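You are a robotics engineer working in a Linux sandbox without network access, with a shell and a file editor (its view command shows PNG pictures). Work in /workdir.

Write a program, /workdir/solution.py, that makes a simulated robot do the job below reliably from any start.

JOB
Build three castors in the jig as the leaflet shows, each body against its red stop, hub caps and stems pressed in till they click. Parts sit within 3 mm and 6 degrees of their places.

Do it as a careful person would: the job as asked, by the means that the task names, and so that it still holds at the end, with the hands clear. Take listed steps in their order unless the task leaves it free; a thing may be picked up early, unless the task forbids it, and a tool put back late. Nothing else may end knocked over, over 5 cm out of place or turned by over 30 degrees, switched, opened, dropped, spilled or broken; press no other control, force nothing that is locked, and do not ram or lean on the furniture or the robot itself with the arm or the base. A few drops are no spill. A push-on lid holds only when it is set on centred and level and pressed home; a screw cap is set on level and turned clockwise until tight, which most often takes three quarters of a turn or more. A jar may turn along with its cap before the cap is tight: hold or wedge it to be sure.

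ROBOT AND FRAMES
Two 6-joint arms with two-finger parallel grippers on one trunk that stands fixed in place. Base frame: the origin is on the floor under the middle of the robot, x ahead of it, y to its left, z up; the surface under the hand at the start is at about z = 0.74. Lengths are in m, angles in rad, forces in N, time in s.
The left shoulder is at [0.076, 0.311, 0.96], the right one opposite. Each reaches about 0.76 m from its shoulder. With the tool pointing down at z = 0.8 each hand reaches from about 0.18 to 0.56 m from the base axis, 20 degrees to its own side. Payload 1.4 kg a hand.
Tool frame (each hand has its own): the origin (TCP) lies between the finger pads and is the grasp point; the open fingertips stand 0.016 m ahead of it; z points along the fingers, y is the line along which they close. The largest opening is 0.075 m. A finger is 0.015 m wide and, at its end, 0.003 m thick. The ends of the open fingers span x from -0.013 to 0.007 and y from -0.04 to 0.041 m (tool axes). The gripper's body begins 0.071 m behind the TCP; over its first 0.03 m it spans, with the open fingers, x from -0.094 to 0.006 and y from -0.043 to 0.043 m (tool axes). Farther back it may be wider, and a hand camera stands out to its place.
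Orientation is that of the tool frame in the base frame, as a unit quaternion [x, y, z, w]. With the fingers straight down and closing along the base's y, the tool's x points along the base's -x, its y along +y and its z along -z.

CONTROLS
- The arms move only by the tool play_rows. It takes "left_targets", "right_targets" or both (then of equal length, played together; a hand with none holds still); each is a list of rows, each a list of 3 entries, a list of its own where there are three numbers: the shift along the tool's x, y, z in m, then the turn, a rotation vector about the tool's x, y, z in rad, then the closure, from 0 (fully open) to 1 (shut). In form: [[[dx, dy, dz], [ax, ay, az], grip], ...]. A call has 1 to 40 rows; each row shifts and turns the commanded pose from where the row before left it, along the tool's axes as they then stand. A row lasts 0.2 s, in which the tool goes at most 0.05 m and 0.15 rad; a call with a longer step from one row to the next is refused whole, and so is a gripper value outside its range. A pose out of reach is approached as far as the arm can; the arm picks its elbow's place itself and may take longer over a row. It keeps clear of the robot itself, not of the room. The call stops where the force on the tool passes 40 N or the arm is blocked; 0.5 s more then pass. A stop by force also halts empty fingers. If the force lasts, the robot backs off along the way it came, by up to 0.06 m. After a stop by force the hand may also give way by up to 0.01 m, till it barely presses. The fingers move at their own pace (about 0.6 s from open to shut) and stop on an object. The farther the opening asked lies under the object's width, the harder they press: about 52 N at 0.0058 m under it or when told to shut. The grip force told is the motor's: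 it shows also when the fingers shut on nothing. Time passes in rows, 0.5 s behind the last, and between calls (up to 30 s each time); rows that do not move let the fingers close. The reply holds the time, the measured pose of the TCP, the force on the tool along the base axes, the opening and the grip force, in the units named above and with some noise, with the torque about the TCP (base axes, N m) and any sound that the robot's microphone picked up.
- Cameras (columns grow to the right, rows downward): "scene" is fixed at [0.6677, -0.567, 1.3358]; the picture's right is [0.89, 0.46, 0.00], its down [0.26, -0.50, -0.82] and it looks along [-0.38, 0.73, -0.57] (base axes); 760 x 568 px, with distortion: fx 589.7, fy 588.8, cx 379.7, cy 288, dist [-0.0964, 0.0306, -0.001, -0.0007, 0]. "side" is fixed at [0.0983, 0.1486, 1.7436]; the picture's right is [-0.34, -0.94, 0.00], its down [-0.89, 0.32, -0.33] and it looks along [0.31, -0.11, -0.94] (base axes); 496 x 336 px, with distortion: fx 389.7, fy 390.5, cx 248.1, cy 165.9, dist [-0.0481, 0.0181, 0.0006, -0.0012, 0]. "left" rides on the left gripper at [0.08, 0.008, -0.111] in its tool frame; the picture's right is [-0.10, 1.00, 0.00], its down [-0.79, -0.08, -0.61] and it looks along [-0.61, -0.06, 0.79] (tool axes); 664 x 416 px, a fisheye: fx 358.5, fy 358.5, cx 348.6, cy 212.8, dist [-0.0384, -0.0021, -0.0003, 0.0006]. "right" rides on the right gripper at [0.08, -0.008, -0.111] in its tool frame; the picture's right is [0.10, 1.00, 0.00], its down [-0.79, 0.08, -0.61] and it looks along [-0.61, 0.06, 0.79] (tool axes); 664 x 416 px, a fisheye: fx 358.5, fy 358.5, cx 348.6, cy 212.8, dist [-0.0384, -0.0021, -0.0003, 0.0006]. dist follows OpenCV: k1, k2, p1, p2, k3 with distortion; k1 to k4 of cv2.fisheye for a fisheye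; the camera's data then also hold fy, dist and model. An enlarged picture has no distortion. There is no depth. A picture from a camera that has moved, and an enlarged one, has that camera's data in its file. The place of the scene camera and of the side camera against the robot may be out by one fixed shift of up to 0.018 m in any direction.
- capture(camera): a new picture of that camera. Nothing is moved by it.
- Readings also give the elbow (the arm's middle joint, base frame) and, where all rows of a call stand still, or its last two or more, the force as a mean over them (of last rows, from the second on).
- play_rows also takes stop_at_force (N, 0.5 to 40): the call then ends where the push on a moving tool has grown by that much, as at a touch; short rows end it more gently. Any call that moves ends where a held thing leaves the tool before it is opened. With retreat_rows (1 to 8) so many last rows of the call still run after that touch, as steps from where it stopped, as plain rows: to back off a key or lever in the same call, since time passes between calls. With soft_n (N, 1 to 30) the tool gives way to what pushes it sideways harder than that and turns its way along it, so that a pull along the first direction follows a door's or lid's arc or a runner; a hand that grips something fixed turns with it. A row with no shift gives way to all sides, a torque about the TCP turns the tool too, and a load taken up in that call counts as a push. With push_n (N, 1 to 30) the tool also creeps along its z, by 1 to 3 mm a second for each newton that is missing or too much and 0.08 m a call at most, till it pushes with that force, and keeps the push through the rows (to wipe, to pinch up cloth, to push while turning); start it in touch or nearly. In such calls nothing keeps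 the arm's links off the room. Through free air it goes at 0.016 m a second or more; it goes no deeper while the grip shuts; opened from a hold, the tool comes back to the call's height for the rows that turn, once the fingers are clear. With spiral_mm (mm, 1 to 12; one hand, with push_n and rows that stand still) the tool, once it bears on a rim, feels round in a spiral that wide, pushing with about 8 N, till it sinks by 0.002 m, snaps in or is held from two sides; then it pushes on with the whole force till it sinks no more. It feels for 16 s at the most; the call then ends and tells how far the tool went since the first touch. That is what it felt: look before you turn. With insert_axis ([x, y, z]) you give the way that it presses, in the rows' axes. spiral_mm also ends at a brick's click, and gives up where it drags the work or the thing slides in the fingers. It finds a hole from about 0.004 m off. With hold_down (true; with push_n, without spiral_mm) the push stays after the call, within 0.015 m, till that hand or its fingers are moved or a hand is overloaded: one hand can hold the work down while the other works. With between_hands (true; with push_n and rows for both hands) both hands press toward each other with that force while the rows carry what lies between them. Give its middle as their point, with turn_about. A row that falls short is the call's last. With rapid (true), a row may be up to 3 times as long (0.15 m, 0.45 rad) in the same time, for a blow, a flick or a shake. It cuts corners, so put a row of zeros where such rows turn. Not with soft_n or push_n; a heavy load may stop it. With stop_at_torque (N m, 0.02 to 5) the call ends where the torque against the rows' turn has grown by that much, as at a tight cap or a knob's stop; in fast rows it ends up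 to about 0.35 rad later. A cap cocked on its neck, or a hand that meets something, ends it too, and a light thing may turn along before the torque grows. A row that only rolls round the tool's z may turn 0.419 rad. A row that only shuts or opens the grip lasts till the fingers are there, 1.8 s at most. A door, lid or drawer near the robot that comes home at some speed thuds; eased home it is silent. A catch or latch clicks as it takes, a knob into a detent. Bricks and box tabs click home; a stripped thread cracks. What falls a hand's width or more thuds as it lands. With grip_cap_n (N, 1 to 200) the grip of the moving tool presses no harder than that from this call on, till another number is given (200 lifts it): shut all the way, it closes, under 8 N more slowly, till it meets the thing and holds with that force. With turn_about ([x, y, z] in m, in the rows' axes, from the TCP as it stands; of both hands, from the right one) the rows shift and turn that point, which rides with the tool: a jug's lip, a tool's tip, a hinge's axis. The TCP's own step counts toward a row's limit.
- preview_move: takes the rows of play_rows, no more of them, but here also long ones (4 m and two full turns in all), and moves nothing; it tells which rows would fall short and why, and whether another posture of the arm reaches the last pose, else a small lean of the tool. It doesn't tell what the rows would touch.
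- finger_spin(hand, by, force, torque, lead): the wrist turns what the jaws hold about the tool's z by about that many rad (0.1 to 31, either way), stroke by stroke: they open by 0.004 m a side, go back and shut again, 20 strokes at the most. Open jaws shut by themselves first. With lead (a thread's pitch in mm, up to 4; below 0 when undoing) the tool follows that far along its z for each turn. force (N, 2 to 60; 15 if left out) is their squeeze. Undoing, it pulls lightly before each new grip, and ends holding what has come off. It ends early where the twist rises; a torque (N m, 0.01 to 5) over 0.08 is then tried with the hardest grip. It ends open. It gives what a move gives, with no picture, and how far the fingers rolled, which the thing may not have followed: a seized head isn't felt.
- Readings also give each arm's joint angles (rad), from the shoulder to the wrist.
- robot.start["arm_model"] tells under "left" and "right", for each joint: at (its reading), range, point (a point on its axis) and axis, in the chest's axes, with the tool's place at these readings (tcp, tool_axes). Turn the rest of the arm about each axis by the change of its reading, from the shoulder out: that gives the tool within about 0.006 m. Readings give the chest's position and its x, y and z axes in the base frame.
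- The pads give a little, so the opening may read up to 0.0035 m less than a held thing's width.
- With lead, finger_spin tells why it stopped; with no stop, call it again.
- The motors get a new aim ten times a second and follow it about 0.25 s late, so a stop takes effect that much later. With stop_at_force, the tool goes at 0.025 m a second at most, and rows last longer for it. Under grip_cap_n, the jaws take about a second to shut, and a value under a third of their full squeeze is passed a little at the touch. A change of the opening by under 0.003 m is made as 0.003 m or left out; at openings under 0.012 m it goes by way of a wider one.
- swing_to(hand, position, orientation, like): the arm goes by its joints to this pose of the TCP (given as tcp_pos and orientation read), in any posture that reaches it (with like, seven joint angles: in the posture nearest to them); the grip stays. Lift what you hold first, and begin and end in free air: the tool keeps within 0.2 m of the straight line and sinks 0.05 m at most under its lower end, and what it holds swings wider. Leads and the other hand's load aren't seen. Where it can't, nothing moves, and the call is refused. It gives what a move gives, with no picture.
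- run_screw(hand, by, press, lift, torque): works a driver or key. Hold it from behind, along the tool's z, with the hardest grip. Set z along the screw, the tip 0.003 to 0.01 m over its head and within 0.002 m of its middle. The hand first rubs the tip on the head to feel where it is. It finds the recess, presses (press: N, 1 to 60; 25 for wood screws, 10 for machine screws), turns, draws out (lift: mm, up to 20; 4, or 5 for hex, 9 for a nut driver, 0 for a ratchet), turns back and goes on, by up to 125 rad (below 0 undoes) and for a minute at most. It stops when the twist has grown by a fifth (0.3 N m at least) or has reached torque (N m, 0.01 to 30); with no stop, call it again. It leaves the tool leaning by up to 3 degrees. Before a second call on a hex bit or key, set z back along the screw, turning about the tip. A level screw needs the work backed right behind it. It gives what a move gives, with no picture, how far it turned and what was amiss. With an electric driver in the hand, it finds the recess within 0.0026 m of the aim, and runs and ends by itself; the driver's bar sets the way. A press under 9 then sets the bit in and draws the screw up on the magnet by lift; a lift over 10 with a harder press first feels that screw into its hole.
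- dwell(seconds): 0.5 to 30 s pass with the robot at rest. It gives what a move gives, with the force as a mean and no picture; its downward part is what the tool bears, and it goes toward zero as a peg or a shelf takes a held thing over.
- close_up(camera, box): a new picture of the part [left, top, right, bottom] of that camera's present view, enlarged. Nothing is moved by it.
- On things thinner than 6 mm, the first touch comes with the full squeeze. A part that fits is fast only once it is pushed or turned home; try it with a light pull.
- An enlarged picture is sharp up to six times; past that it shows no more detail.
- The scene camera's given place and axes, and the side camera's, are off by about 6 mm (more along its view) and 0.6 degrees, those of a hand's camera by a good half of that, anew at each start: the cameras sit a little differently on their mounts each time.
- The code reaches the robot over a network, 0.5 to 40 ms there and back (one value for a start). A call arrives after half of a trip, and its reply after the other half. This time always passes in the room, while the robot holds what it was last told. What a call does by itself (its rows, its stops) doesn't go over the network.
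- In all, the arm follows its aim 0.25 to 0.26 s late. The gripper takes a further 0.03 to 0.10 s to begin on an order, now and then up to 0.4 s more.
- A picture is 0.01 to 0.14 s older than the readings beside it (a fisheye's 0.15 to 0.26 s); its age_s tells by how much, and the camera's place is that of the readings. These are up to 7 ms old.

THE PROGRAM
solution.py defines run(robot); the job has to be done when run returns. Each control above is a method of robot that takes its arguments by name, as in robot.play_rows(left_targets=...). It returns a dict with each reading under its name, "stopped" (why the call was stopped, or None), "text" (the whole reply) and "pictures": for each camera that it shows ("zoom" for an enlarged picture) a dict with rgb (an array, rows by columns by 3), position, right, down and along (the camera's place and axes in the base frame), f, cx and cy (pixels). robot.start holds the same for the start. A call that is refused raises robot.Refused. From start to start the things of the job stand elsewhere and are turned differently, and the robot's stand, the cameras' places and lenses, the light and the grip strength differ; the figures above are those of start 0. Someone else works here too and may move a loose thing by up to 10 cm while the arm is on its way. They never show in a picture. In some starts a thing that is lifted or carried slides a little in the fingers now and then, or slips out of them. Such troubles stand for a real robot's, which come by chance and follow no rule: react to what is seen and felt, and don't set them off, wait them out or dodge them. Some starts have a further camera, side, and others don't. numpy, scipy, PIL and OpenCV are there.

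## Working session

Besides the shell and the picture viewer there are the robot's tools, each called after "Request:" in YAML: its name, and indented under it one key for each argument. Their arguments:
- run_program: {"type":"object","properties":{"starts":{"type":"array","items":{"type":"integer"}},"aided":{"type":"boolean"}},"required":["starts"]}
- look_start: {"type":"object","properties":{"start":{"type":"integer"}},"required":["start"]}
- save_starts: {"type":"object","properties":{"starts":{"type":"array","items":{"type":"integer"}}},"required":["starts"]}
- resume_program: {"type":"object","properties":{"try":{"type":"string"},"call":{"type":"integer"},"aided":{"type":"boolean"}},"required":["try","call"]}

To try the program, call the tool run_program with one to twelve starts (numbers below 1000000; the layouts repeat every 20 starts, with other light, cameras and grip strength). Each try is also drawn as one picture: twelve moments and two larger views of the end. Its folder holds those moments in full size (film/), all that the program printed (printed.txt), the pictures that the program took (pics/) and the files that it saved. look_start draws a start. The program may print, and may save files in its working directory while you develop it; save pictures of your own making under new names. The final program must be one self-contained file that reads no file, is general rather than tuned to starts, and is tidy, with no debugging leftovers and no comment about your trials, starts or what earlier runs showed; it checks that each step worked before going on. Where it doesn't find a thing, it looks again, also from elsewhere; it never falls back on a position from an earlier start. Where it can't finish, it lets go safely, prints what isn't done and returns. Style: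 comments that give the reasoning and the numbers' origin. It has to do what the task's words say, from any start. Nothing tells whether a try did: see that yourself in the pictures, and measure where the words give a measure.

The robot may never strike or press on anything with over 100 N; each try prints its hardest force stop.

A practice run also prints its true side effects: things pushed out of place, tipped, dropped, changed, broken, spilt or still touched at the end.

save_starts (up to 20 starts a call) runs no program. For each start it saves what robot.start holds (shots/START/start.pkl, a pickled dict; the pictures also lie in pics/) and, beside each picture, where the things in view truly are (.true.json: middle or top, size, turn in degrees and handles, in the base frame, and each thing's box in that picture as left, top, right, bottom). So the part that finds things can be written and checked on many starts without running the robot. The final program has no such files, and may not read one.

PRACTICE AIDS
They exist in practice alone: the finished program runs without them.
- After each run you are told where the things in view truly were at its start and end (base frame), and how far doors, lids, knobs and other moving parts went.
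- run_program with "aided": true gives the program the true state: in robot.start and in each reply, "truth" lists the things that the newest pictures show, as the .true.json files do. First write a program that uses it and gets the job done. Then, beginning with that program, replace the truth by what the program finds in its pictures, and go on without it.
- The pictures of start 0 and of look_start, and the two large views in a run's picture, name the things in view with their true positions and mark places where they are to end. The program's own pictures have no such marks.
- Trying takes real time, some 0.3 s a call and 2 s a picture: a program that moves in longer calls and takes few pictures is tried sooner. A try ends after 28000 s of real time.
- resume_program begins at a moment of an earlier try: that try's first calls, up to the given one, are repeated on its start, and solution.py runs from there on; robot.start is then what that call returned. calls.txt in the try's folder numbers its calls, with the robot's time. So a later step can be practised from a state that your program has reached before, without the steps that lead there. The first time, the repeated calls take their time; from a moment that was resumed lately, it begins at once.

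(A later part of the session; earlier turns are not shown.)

```bash
cd /workdir && cat src/30_arm.py
```

```text
# ---------------------------------------------------------------- arms

JOINTS = [0, 1, 3, 4, 5, 6]                    # of the seven that are read, the third is a dummy
STRAIGHT = np.array([0, 0, 0, 0, np.pi / 2, 0])
FINGERS_DOWN = np.diag([-1.0, 1.0, -1.0])
STIFFNESS = np.array([80, 80, 80, 10, 10, 10])  # N m/rad: motor torque over lag, pressing on the board
FRICTION = np.array([3.5, 10, 9, 6, 7, 7]) * 1e-3    # rad by which a sliding joint trails its aim
STICKING = 4e-3                                # rad more that a resting joint needs to break away
FLEX = np.array([1.5, 1.5, 1.5, 9, 12, 12]) * 1e-3   # rad/(N m) that a link gives behind its motor
PLAY = np.array([2.5, 0.7, 0.7, 1.2, 1.5, 1.0]) * 1e-3   # rad of backlash and such that no model tells


class Trouble(Exception):
    """A step did not go as it should have."""


class Stopped(Trouble):
    """The robot ended a move early."""


class Linkage:
    """An arm as its readings describe it, in the chest's frame: a turret, three parallel joints, a wrist."""

    def __init__(self, model):
        at, point, axis, ends = (np.array(model[k], float)[JOINTS] for k in ('at', 'point', 'axis', 'range'))
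        tool = nearest_rotation(np.transpose(model['tool_axes']))
        self.foot = np.r_[point[0, :2], point[1, 2]]
        self.inset = norm(point[1] - self.foot)
        self.upper, self.fore = norm(point[2] - point[1]), norm(point[3] - point[2])
        side = np.cross(EZ, unit((point[3] - self.foot) * [1, 1, 0]))
        link = rot(side * at[1:4].sum()) @ EZ
        self.sign = np.sign([axis[0, 2], *(axis[1:4] @ side), axis[4] @ np.cross(link, side), -axis[5] @ tool[:, 2]])
        forearm = point[3] - point[2]
        self.crook = np.arctan2(forearm @ np.cross(side, EZ), forearm[2]) - at[1] - at[2]
        self.link = (point[4] - point[3]) @ link
        self.offset = tool.T @ (model['tcp'] - point[3] - self.link * link)
        self.low, self.high = np.sort((ends - STRAIGHT[:, None]) * self.sign[:, None]).T

    def angles(self, read):
        return self.sign * (np.array(read)[JOINTS] - STRAIGHT)

    def forward(self, a):
        """The tool's pose, and the axis of each joint and a point on it."""
        turret = rot(EZ * a[0])
        slopes = np.cumsum(a[1:4]) + [0, self.crook, 0]
        steps = (np.outer(np.sin(slopes), turret[:, 0]) + np.outer(np.cos(slopes), EZ)) * np.c_[[self.upper, self.fore, self.link]]
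        points = np.cumsum(np.vstack([self.foot, self.inset * turret[:, 0], steps, np.zeros(3)]), 0)
        pitched = turret @ rot(EY * (slopes[2] - np.pi))
        leaned = pitched @ rot(EX * a[4])
        R = leaned @ rot(EZ * a[5]) @ FINGERS_DOWN
        axes = np.array([EZ, *[turret[:, 1]] * 3, pitched[:, 0], leaned[:, 2]])
        return pose(R, points[5] + R @ self.offset), axes, points

    def inverse(self, T):
        """The angles that put the tool there, with the elbow up; None beyond the arm's length."""
        centre = T[:3, 3] - T[:3, :3] @ self.offset - self.foot
        turret = heading(centre)
        M = rot(-EZ * turret) @ T[:3, :3] @ FINGERS_DOWN
        slope = np.pi + np.arctan2(M[0, 2], M[2, 2])
        out = np.hypot(*centre[:2]) - self.inset - self.link * np.sin(slope)
        up = centre[2] - self.link * np.cos(slope)
        c = (out**2 + up**2 - self.upper**2 - self.fore**2) / (2 * self.upper * self.fore)
        if abs(c) > 0.999:
            return None
        bend = np.arccos(c)
        shoulder = np.arctan2(out, up) - np.arctan2(self.fore * np.sin(bend), self.upper + self.fore * c)
        elbow = bend - self.crook
        return np.array([turret, shoulder, elbow, slope - shoulder - elbow,
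                         -np.arcsin(np.clip(M[1, 2], -1, 1)), np.arctan2(M[1, 0], M[1, 1])])

    def room(self, a):
        """How far the nearest joint is from its end; the stretched elbow counts as an end."""
        return min((a - self.low).min(), (self.high - a).min(), a[2] + self.crook - 0.25)

    def weight(self, a):
        """Gravity's torque on each joint, from rough masses; the calibration takes up their errors."""
        T, axes, p = self.forward(a)
        centres = np.array([(p[1] + p[2]) / 2, (p[2] + p[3]) / 2, p[4], p[5], apply(T, (-0.04, 0, -0.09))])
        masses = np.array([1.3, 1.0, 0.45, 0.4, 0.7])
        beyond = np.triu(np.ones((6, 5)), -1) * masses
        arms = beyond @ centres - beyond.sum(1)[:, None] * p
        return (np.cross(arms, -9.81 * EZ) * axes).sum(1)


class Calibration:
    """Where the hand truly is in the jig's frame, learnt from every picture that shows the jig.

    The unknowns are the chest's pose (6), the zero of each joint (6), how much more each link sags
    than usual (6) and the camera's place on the hand (6).
    """

    def __init__(self, linkage, chest, mount):
        self.linkage, self.chest_guess, self.mount_guess = linkage, chest, mount
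        self.prior = np.diag(np.r_[0.03, 0.03, 0.015, 0.003, 0.003, 0.08, 0.015, 0.025, 0.025, 0.04, 0.04, 0.06,
                                   FLEX * 0.5, [3 * MM] * 3, [0.3 * DEG] * 3]**2)
        self.sightings = []
        self.adopt(np.zeros(24), self.prior)

    def adopt(self, x, cov):
        self.x, self.cov = x, cov
        self.chest, self.mount = self.chest_guess @ nudge(x[:6]), self.mount_guess @ nudge(x[18:])

    def set_mount(self, mount, cov):
        self.mount_guess, self.prior[18:, 18:] = mount, cov
        self.adopt(np.r_[self.x[:18], np.zeros(6)], self.prior)

    def error(self, weight):
        return self.x[6:12] + (FLEX + self.x[12:18]) * weight

    def frames(self, a, weight=None):
        """The tool's pose, and each joint's twist (shift of the jig's origin, turn) as a column."""
        T, axes, points = self.linkage.forward(a + self.error(self.linkage.weight(a) if weight is None else weight))
        axes = axes @ self.chest[:3, :3].T
        return self.chest @ T, np.hstack([np.cross(apply(self.chest, points), axes), axes]).T

    def solve(self, T):
        a = self.linkage.inverse(inv(self.chest) @ T)
        return None if a is None else a - self.error(self.linkage.weight(a - self.x[6:12]))

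    def linear(self, a, weight):
        T, twists = self.frames(a, weight)
        camera = T @ self.mount
        H = np.hstack([adjoint(self.chest), twists, twists * weight, adjoint(camera)])
        return camera, H, (twists * PLAY**2) @ twists.T

    def camera(self, a):
        """The camera's pose at these readings, and its covariance as a twist of the jig's frame."""
        camera, H, play = self.linear(a, self.linkage.weight(a))
        return camera, H @ self.cov @ H.T + play

    def learn(self, a, camera, cov):
        self.sightings.append((a, self.linkage.weight(a), camera, cov))
        for _ in range(4 if len(self.sightings) < 8 else 1):
            information = np.linalg.inv(self.prior)
            pull = -information @ self.x
            for a, weight, seen, cov in self.sightings:
                expected, H, play = self.linear(a, weight)
                miss = gap(np.eye(4), seen @ inv(expected))
                W = np.linalg.inv(cov + play)
                if len(self.sightings) > 4:
                    W /= 1 + miss @ W @ miss / 30    # a wild sighting counts for little
                information, pull = information + H.T @ W @ H, pull + H.T @ W @ miss
            cov = np.linalg.inv(information)
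            self.adopt(self.x + cov @ pull, cov)


class Arm:
    """Moves one arm by aims for its joints, since friction, stiffness and sag are all a matter of joints."""

    def __init__(self, robot, side):
        self.robot, self.side = robot, side
        self.linkage = Linkage(robot.start['arm_model'][side])
        self.chest = pose(nearest_rotation(np.transpose(robot.start['chest axes'])), robot.start['chest position'])
        self.read(robot.start)
        self.aim, self.in_step = self.angles.copy(), False
        self.lens = Picture(robot.start['pictures'][side])
        self.calibration = Calibration(self.linkage, self.chest, inv(self.read_pose) @ self.lens.read_pose)
        self.drift = np.eye(4)       # what the last picture showed beyond the calibration
        self.bias = np.zeros(6)      # the middle of each joint's friction band
        self.closure, self.squeeze = 0.0, 200
        self.held, self.grasp = None, None

    def read(self, reply):
        self.reply = reply
        self.opening = reply[self.side + '_opening']
        self.read_pose = pose(Rotation.from_quat(reply[self.side + '_orientation']).as_matrix(), reply[self.side + '_tcp_pos'])
        # The angles are rounded to 1 mrad, the TCP to 0.1 mm: it gives the long links another digit.
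        a = self.linkage.angles(reply[self.side + '_joint angles'])
        T, axes, points = self.linkage.forward(a)
        J = np.cross(axes, T[:3, 3] - points).T
        miss = apply(inv(self.chest), self.read_pose[:3, 3]) - T[:3, 3]
        self.angles = a + J.T @ np.linalg.solve(J @ J.T + 0.02 * np.eye(3), miss)

    def tool(self, a=None):
        return self.drift @ self.calibration.frames(self.angles if a is None else a)[0]

    def solve(self, T, room=0.03):
        a = self.calibration.solve(inv(self.drift) @ T)
        return a if a is not None and self.linkage.room(a) > room else None

    def levers(self, point):
        """How a point of the hand moves, and how the hand turns, for each joint."""
        twists = self.calibration.frames(self.angles)[1]
        return np.vstack([twists[:3] - skew(point) @ twists[3:], twists[3:]])

    def get_in_step(self):
        """Rows are relative to a commanded pose that no reading tells; swing_to sets it outright."""
        self.aim = self.angles + self.bias
        T = self.chest @ self.linkage.forward(self.aim)[0]
        self.read(self.robot.swing_to(hand=self.side, position=T[:3, 3].tolist(),
                                      orientation=Rotation.from_matrix(T[:3, :3]).as_quat().tolist(),
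                                      like=self.reply[self.side + '_joint angles']))
        self.in_step = True

    def play(self, aims, closures=None, rest=1):
        """One row for each aim, then rows of rest. Returns all that the robot said."""
        aims = list(aims) + [aims[-1] if len(aims) else self.aim] * rest
        closures = list(closures or [self.closure])
        closures += closures[-1:] * (len(aims) - len(closures))
        poses = [self.linkage.forward(a)[0] for a in [self.aim] + aims]
        rows = []
        for A, B, closure in zip(poses, poses[1:], closures):
            step = gap(A, B)
            parts = int(max(norm(step[:3]) / 0.048, norm(step[3:]) / 0.145)) + 1
            between = [A @ nudge(step * k / parts) for k in range(parts + 1)]
            rows += [[*gap(P, Q).reshape(2, 3).tolist(), closure] for P, Q in zip(between, between[1:])]
        self.closure, self.aim, text = closures[-1], aims[-1].copy(), ''
        for first in range(0, len(rows), 40):
            self.read(self.robot.play_rows(**{self.side + '_targets': rows[first:first + 40]}, grip_cap_n=self.squeeze))
            text += self.reply['text']
            if self.reply['stopped']:
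                self.aim, self.in_step = self.angles + self.bias, False
                raise Stopped(self.reply['stopped'])
        return text

    def leaning(self):
        """Where each joint stands in its friction band, from -1 to 1."""
        return np.clip((self.aim - self.angles - self.bias) / FRICTION, -1, 1)

    def follow(self, path, pace=30 * MM, free=True, closure=None):
        """Goes through these angles at up to `pace` a row, each aim ahead of its joint by the friction."""
        path = np.array([self.angles, *path])
        # A joint's turn is counted as the way it takes the tool; the wrist's somewhat more, for the turn itself.
        way = np.r_[0, np.cumsum(np.abs(np.diff(path, axis=0) * [0.5, 0.45, 0.4, 0.3, 0.3, 0.25]).max(1) + 1e-9)]
        rows = int(way[-1] / pace * 1.5) + 2
        marks = way[-1] * (1 - np.cos(np.linspace(0, np.pi, rows + 1))) / 2
        points = np.column_stack([np.interp(marks, way, column) for column in path.T])
        leaning, aims = self.leaning(), []
        for before, point in zip(points, points[1:]):
            leaning = np.clip(leaning + (point - before) / 1.5e-3, -1, 1)
            aims.append(point + self.bias + leaning * FRICTION)
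        text = self.play(aims, None if closure is None else [closure], rest=2)
        if free:
            slid = np.abs(points[-1] - points[len(points) // 2]) > 0.01
            self.bias += 0.5 * slid * np.clip(points[-1] - self.angles, -0.01, 0.01)
        return text

    def line(self, start, end):
        """The angles along a straight line of the tool."""
        step = gap(start, end)
        count = int(max(norm(step[:3]) / 0.01, norm(step[3:]) / 0.05)) + 1
        path = [self.solve(start @ nudge(step * k / count), 0.0) for k in range(1, count + 1)]
        if any(a is None for a in path):
            raise Trouble('the way leads out of reach')
        return path

    def glide(self, T, pace=10 * MM, free=True):
        return self.follow(self.line(self.tool(), T), pace, free)

    def trim(self, turns):
        """Turns some joints by a few mrad. Where that is too little to break away, or backward, the joint
        first backs off and then comes in from the same side as before, which repeats within 1 mrad."""
        leaning = self.leaning()
        way = np.where(leaning < 0, -1, 1)
        active = np.abs(turns) > 0.6e-3
        aim = self.aim + active * (turns + (way - leaning) * FRICTION)
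        back = active * (turns * way < STICKING + 1e-3) * way * (2 * FRICTION + 2 * STICKING)
        self.play([aim - back * k for k in ((1, 1, 1, 0.5, 0.2, 0) if back.any() else (0,))], rest=2)

    def relax(self):
        """Takes any load off the hand, so that it stays where it is when the fingers let go."""
        self.play(np.linspace(self.aim, self.angles + self.bias, 3)[1:], rest=0)

    def set_opening(self, opening):
        closure = float(np.clip(1 - opening / WIDEST, 0, 1))
        self.play([self.aim] * 3, [closure], rest=0)

    def pushing(self, point, force):
        """How far beyond their place the joints are to be aimed to push with this force at this point.

        The wrist is so soft (0.2 N/mm sideways) that a push by a shifted tool pose would twist the work."""
        return (self.levers(point)[:3].T @ force) * (1 / STIFFNESS + FLEX)

    def load(self, point):
        """The force that the hand exerts at this point, from the joints' lag; friction blurs it by 2 N."""
        lag = self.aim - self.angles - self.bias
        J = self.levers(point)[:3].T / (STIFFNESS * FRICTION)[:, None]
        return np.linalg.lstsq(J, lag / FRICTION, rcond=None)[0]
```

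```bash
cd /workdir && cat src/40_bench.py src/50_handling.py
```

```text
# ---------------------------------------------------------------- the bench
# From here on all poses are in the jig's frame. The board, which carries the jig and the leaflet's
# stand, was measured in pictures from above.

BOARD_X, BOARD_Y = (-190 * MM, 410 * MM), (-315 * MM, 315 * MM)
GROUND = [block(-190, 410, -315, 315, -40, 0, 9), block(-900, 900, -900, 900, -60, -BOARD / MM, 9)]
LEAFLET = Solid(MM * np.array([(x, y, z) for y in (-220, 215) for x, z in ((200, 0), (410, 0), (410, 330), (380, 330))]), 15 * MM)
# Whatever else lies on the table keeps a hand's width from the board; it is taken as 7 cm high.
CLUTTER = block(-400, 600, -800, -420, -10, 70, 20 * MM)
# The forks of a stem's cradle, in the frame of the stem (x down).
FORKS = [block(0, 17, -9, 9, z, z + 4, 2 * MM) for z in (13, 38)]

UPRIGHT = np.eye(4)
CRADLED = pose(rot(EY * np.pi / 2), (0, 0, 17 * MM))


def toppled(rim, end, length):
    """The lie of a round thing that rests on the rim of its head and on its end; its z points along x."""
    slope = np.arctan2(rim - end, length)
    return pose(rot(EY * (np.pi / 2 + slope)), (0, 0, rim * np.cos(slope)))


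AXLE_LYING = toppled(10 * MM, 4 * MM, 60 * MM)


def ground(p):
    on_board = BOARD_X[0] < p[0] < BOARD_X[1] and BOARD_Y[0] < p[1] < BOARD_Y[1]
    return 0.0 if on_board else -BOARD


def clearance(moving, fixed, enough):
    """The least gap between two lists of (solid, pose), or `enough` if it is more."""
    if not moving or not fixed:
        return enough
    centres, radii = zip(*[(np.array([apply(T, s.middle) for s, T in items]), np.array([s.radius for s, _ in items]))
                           for items in (moving, fixed)])
    apart = np.linalg.norm(centres[0][:, None] - centres[1], axis=2) - radii[0][:, None] - radii[1]
    least = enough
    for i, j in np.argwhere(apart < enough):
        (a, A), (b, B) = moving[i], fixed[j]
        D = inv(B) @ A
        if b.distance(apply(D, a.middle)) - a.radius < least:
            least = min(least, b.distance(apply(D, a.points)).min())
            if len(b.points) > 8:
                least = min(least, a.distance(apply(inv(D), b.points)).min())
    return least


def root_of(cov):
    values, vectors = np.linalg.eigh(cov)
    return vectors * np.sqrt(np.maximum(values, 0))


class Thing:
    """A loose part: its pose T as last seen, and how it lies on a level surface at height `level`."""

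    def __init__(self, shape, place, lie=UPRIGHT):
        self.shape, self.nest = shape, None
        self.rest(place, lie)

    def rest(self, place, lie):
        self.T, self.lie, self.level = place @ lie, lie, place[2, 3]

    def place(self):
        """The level frame under the thing."""
        P = self.T @ inv(self.lie)
        return flat(*P[:2, 3], self.level, heading(P[:3, 0]))

    def solids(self, T=None):
        return [(s, self.T if T is None else T) for s in self.shape.solids]

    def forks(self):
        return [(s, self.T) for s in FORKS] if self.lie is CRADLED else []


class View:
    """What a hand's camera sees from where it stands. If the jig shows, it sets the camera's pose right."""

    def __init__(self, bench, arm, close=None):
        self.bench, self.arm, self.pictures = bench, arm, []
        self.camera, self.cov = arm.calibration.camera(arm.angles)
        self.add(close)

    def add(self, close=None):
        """Takes the whole picture, or an enlarged one that holds the given points."""
        arm = self.arm
        self.pictures.append(self.take(close))
        fit = Fit(self.pictures, JIG, inv(self.camera), 1.3 * root_of(self.cov), self.cover(jig=False))
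        note('jig', self, fit)  # DEV
        self.anchor(fit, learn=close is None)

    def anchor(self, fit, learn):
        calibration = self.arm.calibration
        self.anchored = fit.count >= 40 and fit.share > 0.55
        if self.anchored:
            self.camera, self.cov = inv(fit.T), fit.cov
            if learn:
                calibration.learn(self.arm.angles, self.camera, fit.own_cov)
        self.arm.drift = self.camera @ inv(calibration.camera(self.arm.angles)[0])

    def take(self, points=None):
        arm = self.arm
        if points is None:
            return Picture(arm.robot.capture(camera=arm.side)['pictures'][arm.side])
        u = arm.lens.project(apply(inv(self.camera), points))
        half = float(np.clip(np.ptp(u, axis=0).max() / 2 + 12, 56, arm.lens.height / 2 - 2))
        middle = np.clip((u.min(0) + u.max(0)) / 2, half + 1, np.array([arm.lens.width, arm.lens.height]) - half - 1)
        box = np.r_[middle - half, middle + half].round().astype(int).tolist()
        return Picture(arm.robot.close_up(camera=arm.side, box=box)['pictures']['zoom'])

    def cover(self, but=None, jig=True):
        """All that may stand in the way of the view, in the camera's frame."""
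        arm, back = self.arm, inv(self.camera)
        tool = inv(arm.calibration.mount)
        items = [(s, tool @ T) for s, T in hand_solids(arm.opening)[:7]]
        if arm.held is not None and arm.held is not but:
            items += arm.held.solids(tool @ arm.grasp)
        others = [item for thing in self.bench.loose() if thing is not but for item in thing.solids()]
        if jig:
            rings = [] if but is not None and but.shape is AXLE else JIG.rings
            others += [(s, np.eye(4)) for s in JIG.solids[1:] + rings]
        return items + [(s, back @ T) for s, T in others]

    def fit(self, thing, T, root):
        """Fits a thing that should be at T, unsure by `root` along and about the jig's axes."""
        own = adjoint(pose(T[:3, :3].T)) @ root
        both = np.c_[own, adjoint(inv(T)) @ root_of(self.cov)]
        fit = Fit(self.pictures, thing.shape, inv(self.camera) @ T, root_of(both @ both.T), self.cover(thing))
        fit.seen = self.camera @ fit.T
        note('fit', self, fit)  # DEV
        return fit

    def resting(self, thing, sd, yaw_sd=4 * DEG):
        """Looks for a thing where it was last; if it is there, its pose is brought up to date."""
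        fit = self.fit(thing, thing.place() @ thing.lie, spread([sd, sd, 0.3 * MM], [0.3 * DEG, 0.3 * DEG, yaw_sd]))
        if borne_out(fit):
            thing.T = fit.seen
        return borne_out(fit)

    def in_hand(self):
        """Measures how the held thing sits in the fingers. The pads fix it sideways; it may slide or pivot."""
        arm = self.arm
        tool = inv(arm.calibration.mount)
        back = adjoint(inv(arm.grasp) @ shift(0, 0, 10 * MM))
        for scale in (1, 3):
            root = back @ spread(np.array([1.2 * scale, 0.4, 1.2 * scale]) * MM, np.array([1, 2 * scale, scale]) * DEG)
            fit = Fit(self.pictures, arm.held.shape, tool @ arm.grasp, root, self.cover(arm.held, jig=False)[:7])
            note('held', self, fit)  # DEV
            if borne_out(fit):
                arm.grasp = arm.calibration.mount @ fit.T
                return True
        return False


def borne_out(fit):
    return fit.count >= 20 and fit.share > 0.42


def corners(items):
    return np.vstack([apply(T, s.corners) for s, T in items])


class Bench:
    """All that is known to stand on the table."""

    def __init__(self, arms):
        self.arms, self.things = arms, []
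        self.fixtures = [(s, np.eye(4)) for s in GROUND + [LEAFLET, CLUTTER] + JIG.solids + JIG.rings]

    def loose(self):
        return [t for t in self.things if all(t is not arm.held for arm in self.arms)]

    def obstacles(self, arm, but=None, others=True):
        items = list(self.fixtures)
        for thing in self.loose():
            items += thing.forks() + (thing.solids() if thing is not but else [])
        for other in self.arms:
            if others and other is not arm:
                items += self.hand(other, other.tool(), other.opening)
        return items

    @staticmethod
    def hand(arm, T, opening):
        items = [(s, T @ P) for s, P in hand_solids(opening)]
        return items + (arm.held.solids(T @ arm.grasp) if arm.held is not None else [])

    def raised(self, arm, a, height):
        """The angles with the hand that much higher, drawn in towards the shoulder if need be."""
        T = moved(arm.tool(a), EZ * height)
        inward = unit((apply(arm.calibration.chest, arm.linkage.foot) - T[:3, 3]) * [1, 1, 0])
        for back in np.arange(0, 0.15, 0.01):
            b = arm.solve(moved(T, inward * back))
            if b is not None:
                return b
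        return a

    def travel(self, arm, goal, opening=None):
        """Takes the arm to these angles by the lowest way that is clear, so that nothing can fall far."""
        if not arm.in_step:
            arm.get_in_step()
        obstacles = self.obstacles(arm)
        widest = max(arm.opening, opening or 0)
        start, routes = arm.angles, []
        heights = [arm.tool(a)[2, 3] for a in (start, goal)]
        for level in [-1] + list(np.arange(min(heights) + 0.02, 0.26, 0.02)):
            via = [self.raised(arm, a, level - z) if level > z else a for a, z in zip((start, goal), heights)]
            path = [start, *via, goal]
            samples = [a for p, q in zip(path, path[1:]) for a in np.linspace(p, q, int(np.abs(q - p).max() / 0.03) + 2)[1:]]
            poses = np.array([arm.tool(a) for a in samples])
            ends = [arm.tool(a)[:3, 3] for a in (start, goal)]
            spare = 0.0
            for T in poses:
                # Near its ends the way is as tight as they are; in between the hand trails by a centimetre.
                wanted = min(16 * MM, 0.3 * min(norm(T[:3, 3] - end) for end in ends))
                spare = min(spare, clearance(self.hand(arm, T, widest), obstacles, wanted) - wanted)
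                if routes and spare < routes[-1][0]:
                    break
            else:
                routes.append((spare, path))
            if spare >= 0:
                break
        spare, path = routes[-1]
        if spare < -12 * MM:
            raise Trouble('no clear way for the hand')
        arm.follow(path[1:], closure=None if opening is None else float(np.clip(1 - opening / WIDEST, 0, 1)))

# ---------------------------------------------------------------- grips

def pinch(tilt, height, beyond=None):
    """The tool's pose with its pads on the z axis, leaning outward (towards x) by tilt.

    The lower corner of the fingertip is at `height`, the leading one reaches `beyond` the axis.
    """
    R = rot(-EY * tilt) @ FINGERS_DOWN
    tips = np.array([(FINGER_FRONT, 0, FINGER[0][0]), (FINGER[0][1], 0, FINGER[0][0])]) * MM @ R.T
    beyond = (6 * np.cos(tilt) + 4 * abs(np.sin(tilt))) * MM if beyond is None else beyond
    way = -1 if tilt < 0 else 1
    return pose(R, (way * (beyond - (way * tips[:, 0]).max()), 0, height - tips[:, 2].min()))


def upright_grips(height, tilts, turns=(0,)):
    # A lean of 15 degrees puts the wrist over the fingertips; more lean reaches farther but sees worse.
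    return [(flat(0, 0, 0, turn * DEG) @ pinch(tilt * DEG, height), ((tilt - 15) / 30)**2) for tilt in tilts for turn in turns]


# For each part: the width where it is held, the room for the open fingers on each side, the squeeze
# in N, and the tool's poses in its frame, each with a cost.
HANDLING = {
    # Above the lowest 5 mm, which sink into the nest's ring.
    WHEEL: (50 * MM, 8 * MM, 30, upright_grips(5 * MM, range(0, 50, 8))),
    # Across the round part, in the directions in which both pads meet it and miss the red stop.
    BODY: (40 * MM, 8 * MM, 40, upright_grips(3.5 * MM, range(0, 42, 8), (42, 52, 62, -138, -128, -118))),
    CAP: (22 * MM, 9 * MM, 200, upright_grips(1.8 * MM, range(8, 50, 6))),
    # The steep grips near the tip stand a fallen axle up, those across its middle only carry it.
    AXLE: (8 * MM, 12 * MM, 30, upright_grips(34 * MM, range(0, 57, 8))
           + [(pinch(t * DEG, 40 * MM, 4.3 * MM), 3) for t in (58, 62, -52, -56, -60)]
           + [(pinch(t * DEG, 22 * MM, 5 * MM), 1 + abs(abs(t) - 96) / 15) for t in (96, -96, 84, -84, 110, -110, 122, -72)]),
    # By the outer end, 2.5 mm short of the cradle's fork.
    STEM: (11 * MM, 9 * MM, 200, [(rot4 @ pinch(t * DEG, -(4 + t / 9) * MM, 10.5 * MM), ((t - 32) / 20)**2)
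                                  for rot4 in [pose(rot(-EY * np.pi / 2))] for t in range(14, 46, 6)]),
}
RELEASE_ROOM = 5 * MM
FINE = [1, 3, 4]    # shoulder and wrist: the joints that shift the hand most finely, one for each direction


def spins(shape, T):
    """The turns about its axis that leave a part the same and the pads upright."""
    if shape is BODY or shape is STEM:
        return [0.0]
    return np.arange(0, 360, 12) * DEG if abs(T[2, 2]) > 0.7 else [0.0, np.pi]


class Lost(Trouble):
    """A part is not where it was."""

    def __init__(self, thing, where):
        super().__init__(f'a {thing.shape.name} is not where it was')
        self.thing, self.where = thing, where


class Seat:
    """Where a part ends: its pose, the way it goes in and from how far, and its point that must hit."""

    def __init__(self, T, direction, depth, mouth=(0, 0, 0), let_go=0.0, click=False):
        self.T, self.direction, self.depth, self.mouth = T, np.array(direction, float), depth, np.array(mouth, float)
        self.let_go, self.click = let_go, click
        self.target = apply(T, self.mouth) - self.direction * depth

    def release(self):
        return moved(self.T, -self.direction * self.let_go)


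class Hands:
    """Takes parts, carries them and puts them down or in."""

    def __init__(self, bench):
        self.bench, self.working = bench, None

    # -- planning

    def hold_cost(self, arm, thing, tool, room, obstacles):
        """How awkward it is for the open hand to stand there; None if it cannot."""
        a = arm.solve(tool, 0.1)
        if a is None or arm.solve(moved(tool, EZ * 0.05), 0.03) is None:
            return None
        opening = min(HANDLING[thing.shape][0] + 2 * room, WIDEST)
        hand = [(s, tool @ P) for s, P in hand_solids(opening)]
        if clearance(hand, obstacles, 0.6 * MM) < 0.5 * MM:
            return None
        # What lies under the fingertips is known well; with the hand lifted, what stands beside them tells.
        beside = clearance([(s, moved(T, EZ * 8 * MM)) for s, T in hand], obstacles, 8 * MM)
        if beside < 2 * MM:
            return None
        return 2 * (1 - beside / (8 * MM)) + 0.04 / arm.linkage.room(a)**2 + 0.15 * a[5]**2 + 0.5 * a[4]**2

    def holds(self, arm, thing, T, room, only=None):
        """For each grip that the arm can take on the thing at T: the least cost and the tool's pose."""
        obstacles = self.bench.obstacles(arm, but=thing, others=False)
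        found = {}
        for i, (grip, cost) in enumerate(HANDLING[thing.shape][3]):
            if only is None or i in only:
                for spin in spins(thing.shape, T):
                    tool = T @ flat(0, 0, 0, spin) @ grip
                    awkward = self.hold_cost(arm, thing, tool, room, obstacles) if tool[2, 2] < -0.3 else None
                    if awkward is not None and (i not in found or awkward + cost / 2 < found[i][0]):
                        found[i] = (awkward + cost / 2, tool)
        return found

    def takes(self, thing, T):
        return {arm: self.holds(arm, thing, T, HANDLING[thing.shape][1]) for arm in self.bench.arms}

    def transfer(self, thing, takes, goal):
        """The best (cost, arm, tool where it takes, tool where it lets go), or None."""
        ways = []
        for arm, start in takes.items():
            for i, (cost, tool) in self.holds(arm, thing, goal, RELEASE_ROOM, only=start).items():
                ways.append((cost + start[i][0] + 0.3 * (arm is not self.working), arm, start[i][1], tool))
        return min(ways, key=lambda w: w[0], default=None)

    # -- moving

    def park(self, arm):
        """Drawn in, at about the height of the start, straight ahead of its own shoulder."""
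        outward = np.sign(arm.linkage.foot[1]) * 12 * DEG
        T = pose(rot(EZ * outward) @ FINGERS_DOWN, arm.linkage.foot + rot(EZ * outward) @ (0.27, 0, 0.02))
        self.bench.travel(arm, arm.linkage.inverse(T))

    def use(self, arm):
        if self.working not in (None, arm):
            self.park(self.working)
        self.working = arm

    def hover(self, arm, tool, lift, opening=None):
        a = arm.solve(moved(tool, lift))
        if a is None:
            a = arm.solve(tool)
            if a is None:
                raise Trouble('out of reach')
            a = self.bench.raised(arm, a, lift[2])
        self.bench.travel(arm, a, opening)

    def adjust(self, arm, point, miss):
        turns = np.zeros(6)
        turns[FINE] = np.linalg.solve(arm.levers(point)[:3, FINE], miss)
        arm.trim(turns)

    def pick(self, arm, thing, tool):
        """Looks from above, goes down, looks again between the fingers, shuts them and lifts."""
        bench = self.bench
        width, room, arm.squeeze, _ = HANDLING[thing.shape]
        grip = inv(thing.T) @ tool
        over = corners(thing.solids())[:, 2].max() - corners([(FINGERS[1][0], tool)])[:, 2].min()
        self.use(arm)
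        self.hover(arm, tool, EZ * (over + 22 * MM), min(width + 2 * room, WIDEST))
        view = View(bench, arm)
        view.resting(thing, 5 * MM, 8 * DEG)
        view.add(corners(thing.solids()))
        if not view.resting(thing, 1.5 * MM):
            raise Lost(thing, thing.T[:3, 3])
        tool = thing.T @ grip
        above = moved(tool, EZ * (over + 8 * MM))
        arm.follow(arm.line(arm.tool(), above) + arm.line(above, tool), 8 * MM, free=False)
        for attempt in range(4):
            if not View(bench, arm, corners(thing.solids())).resting(thing, 1.5 * MM, 2 * DEG):
                arm.glide(moved(arm.tool(), EZ * (over + 22 * MM)))
                raise Lost(thing, thing.T[:3, 3])
            pads = apply(arm.tool(), (0, 0, 12 * MM))
            miss = apply(thing.T @ grip, (0, 0, 12 * MM)) - pads
            note('pick miss', miss * 1e3, gap(arm.tool(), thing.T @ grip)[3:] / DEG)  # DEV
            if (np.abs(miss) < np.array([1.2, 1.2, 0.9]) * MM * (1 + attempt / 3)).all() or attempt == 3:
                break
            self.adjust(arm, pads, miss)
        grasp = inv(arm.tool()) @ thing.T
        arm.set_opening(width + 5 * MM)
        arm.set_opening(0)
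        note('shut', arm.opening, arm.reply[arm.side + '_finger_force'])  # DEV
        # The pads give by up to 3.5 mm.
        if not -4 * MM < arm.opening - width < 1.5 * MM:
            arm.set_opening(width + 2 * room)
            arm.glide(moved(arm.tool(), EZ * (over + 22 * MM)))
            raise Lost(thing, thing.T[:3, 3])
        bench.fixtures += thing.forks()
        arm.held, arm.grasp = thing, self.squared(thing.shape, grasp)
        arm.follow(arm.line(arm.tool(), moved(arm.tool(), EZ * 25 * MM)), 8 * MM)

    @staticmethod
    def squared(shape, grasp):
        """The shut pads bring the part's axis into the plane between them."""
        axis = grasp[:3, 2]
        R = swing(axis, unit(axis * [1, 0, 1])) @ grasp[:3, :3]
        return pose(R, grasp[:3, 3] * [1, 0, 1])

    @staticmethod
    def bringing(arm, tool, T):
        """The pose near `tool` that puts the held part at T; a round part may be turned any way about its axis."""
        if arm.held.shape is not BODY:
            now = tool[:3, :3] @ arm.grasp[:3, :3]
            T = pose(swing(now[:, 2], T[:3, 2]) @ now, T[:3, 3])
        return T @ inv(arm.grasp)

    def let_go(self, arm, back=np.zeros(3)):
        """Opens where the hand stands and goes up until it is clear of the part."""
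        thing = arm.held
        arm.relax()
        thing.T = arm.tool() @ arm.grasp
        width, room = HANDLING[thing.shape][:2]
        arm.held = None
        arm.set_opening(width + 2 * RELEASE_ROOM)
        tool = arm.tool()
        over = corners(thing.solids())[:, 2].max() - corners([(FINGERS[1][0], tool)])[:, 2].min()
        aside = moved(tool, back)
        a = self.bench.raised(arm, arm.solve(aside, 0.0), over + 25 * MM)
        arm.follow(arm.line(tool, aside) + arm.line(aside, arm.tool(a)), 8 * MM)

    def look_at_held(self, arm, view):
        if not view.in_hand() and abs(arm.opening - HANDLING[arm.held.shape][0]) > 4.5 * MM:
            raise Trouble(f'the {arm.held.shape.name} has left the fingers')

    def line_up(self, arm, seat, tool, turned):
        """Brings the held part to 3 mm before its seat, so that one joint alone can take it in.

        A single joint moves on a known arc however it sticks and slips. Returns that joint and its turn."""
        entry = moved(turned @ seat.T, seat.target - apply(turned @ seat.T, seat.mouth))
        afresh = True
        for attempt in range(9):
            if afresh:
                near = self.bringing(arm, tool, moved(entry, -seat.direction * 3 * MM))
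                far = moved(near, -seat.direction * 9 * MM)
                arm.follow(arm.line(arm.tool(), far) + arm.line(far, near), 4 * MM)
            self.look_at_held(arm, View(self.bench, arm, self.surroundings(arm, seat)))
            mouth = apply(arm.tool() @ arm.grasp, seat.mouth)
            J = arm.levers(mouth)[:3, FINE]
            lead = int(np.argmax(np.abs(unit(J.T) @ seat.direction)))
            way = seat.target - mouth
            ahead = way @ seat.direction
            miss = way - J[:, lead] * ahead / (J[:, lead] @ seat.direction)
            askew = norm(gap(arm.tool(), self.bringing(arm, arm.tool(), entry))[3:])
            note('line up', 'ahead', ahead * 1e3, 'miss', miss * 1e3, 'askew', askew / DEG)  # DEV
            afresh = askew > (1.3 + 0.2 * attempt) * DEG or norm(miss) > 4 * MM or not 1.2 * MM < ahead < 6.5 * MM
            if not afresh:
                turns = np.linalg.solve(J, way)
                if norm(miss) < (0.35 + 0.04 * attempt) * MM:
                    return FINE[lead], turns[lead], 1 / (J[:, lead] @ seat.direction)
                steps = np.zeros(6)
                steps[FINE] = turns * (np.arange(3) != lead)
                arm.trim(steps)
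        raise Trouble('the part would not line up')

    @staticmethod
    def surroundings(arm, seat):
        """The held part, and the nest under it."""
        nest = [(JIG.rings[int(round(seat.T[1, 3] / PITCH)) + 1], np.eye(4))]
        return corners(arm.held.solids(arm.tool() @ arm.grasp) + nest)

    def depth(self, arm, seat):
        return (apply(arm.tool() @ arm.grasp, seat.mouth) - seat.target) @ seat.direction

    def insert(self, arm, seat, tool):
        thing = arm.held
        # The body comes down turned 2 mm clear of its stop, which stands higher than its place.
        turned = np.eye(4)
        if thing.shape is BODY:
            turned = seat.T @ flat(0, 0, 0, -4 * DEG) @ inv(seat.T)
        for attempt in range(3):
            joint, turn, per_metre = self.line_up(arm, seat, tool, turned)
            way = np.sign(turn)
            aim = arm.aim.copy()
            aim[joint] += turn + per_metre * 3 * MM + (way - arm.leaning()[joint]) * FRICTION[joint]
            arm.play(np.linspace(arm.aim, aim, 8)[1:], rest=0)
            note('crept', self.depth(arm, seat) * 1e3)  # DEV
            trial = min(7 * MM, seat.depth + 1 * MM)
            arm.glide(moved(arm.tool(), seat.direction * (trial - self.depth(arm, seat))), 2 * MM, free=False)
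            note('tried', self.depth(arm, seat) * 1e3, arm.load(seat.target))  # DEV
            if self.depth(arm, seat) > min(3 * MM, seat.depth / 2):
                break
            arm.glide(moved(arm.tool(), -seat.direction * 10 * MM), 4 * MM, free=False)
        else:
            raise Trouble(f'the {thing.shape.name} would not go in')
        end = moved(seat.release(), seat.direction * (0 if seat.let_go else 1.5 * MM))
        if seat.depth > 10 * MM:
            down, home = (self.bringing(arm, arm.tool(), T) for T in (moved(turned @ end, -seat.direction * 4 * MM), end))
            arm.follow(arm.line(arm.tool(), down) + arm.line(down, home), 4 * MM, free=False)
        note('home', (self.depth(arm, seat) - seat.depth) * 1e3, arm.load(seat.target))  # DEV

    def press(self, arm, point, direction, stroke):
        """Pushes ever harder until there is a click, and eases off again. Says whether there was one."""
        arm.relax()
        slack = arm.aim.copy()
        onward = arm.solve(moved(arm.tool(), direction * stroke), 0.0) - arm.angles
        pushing = arm.pushing(point, direction)
        for force in range(4, 33, 4):
            text = arm.play(np.linspace(arm.aim, slack + onward + force * pushing, 4)[1:], rest=1)
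            note('press', force, arm.load(point), arm.reply[arm.side + '_force'], (apply(arm.tool(), (0, 0, .012)) - point) * 1e3, text[-300:] if 'click' in text else '')  # DEV
            if 'click' in text:
                break
        arm.play(np.linspace(arm.aim, slack + onward, 3 + force // 4)[1:], rest=1)
        return 'click' in text
```

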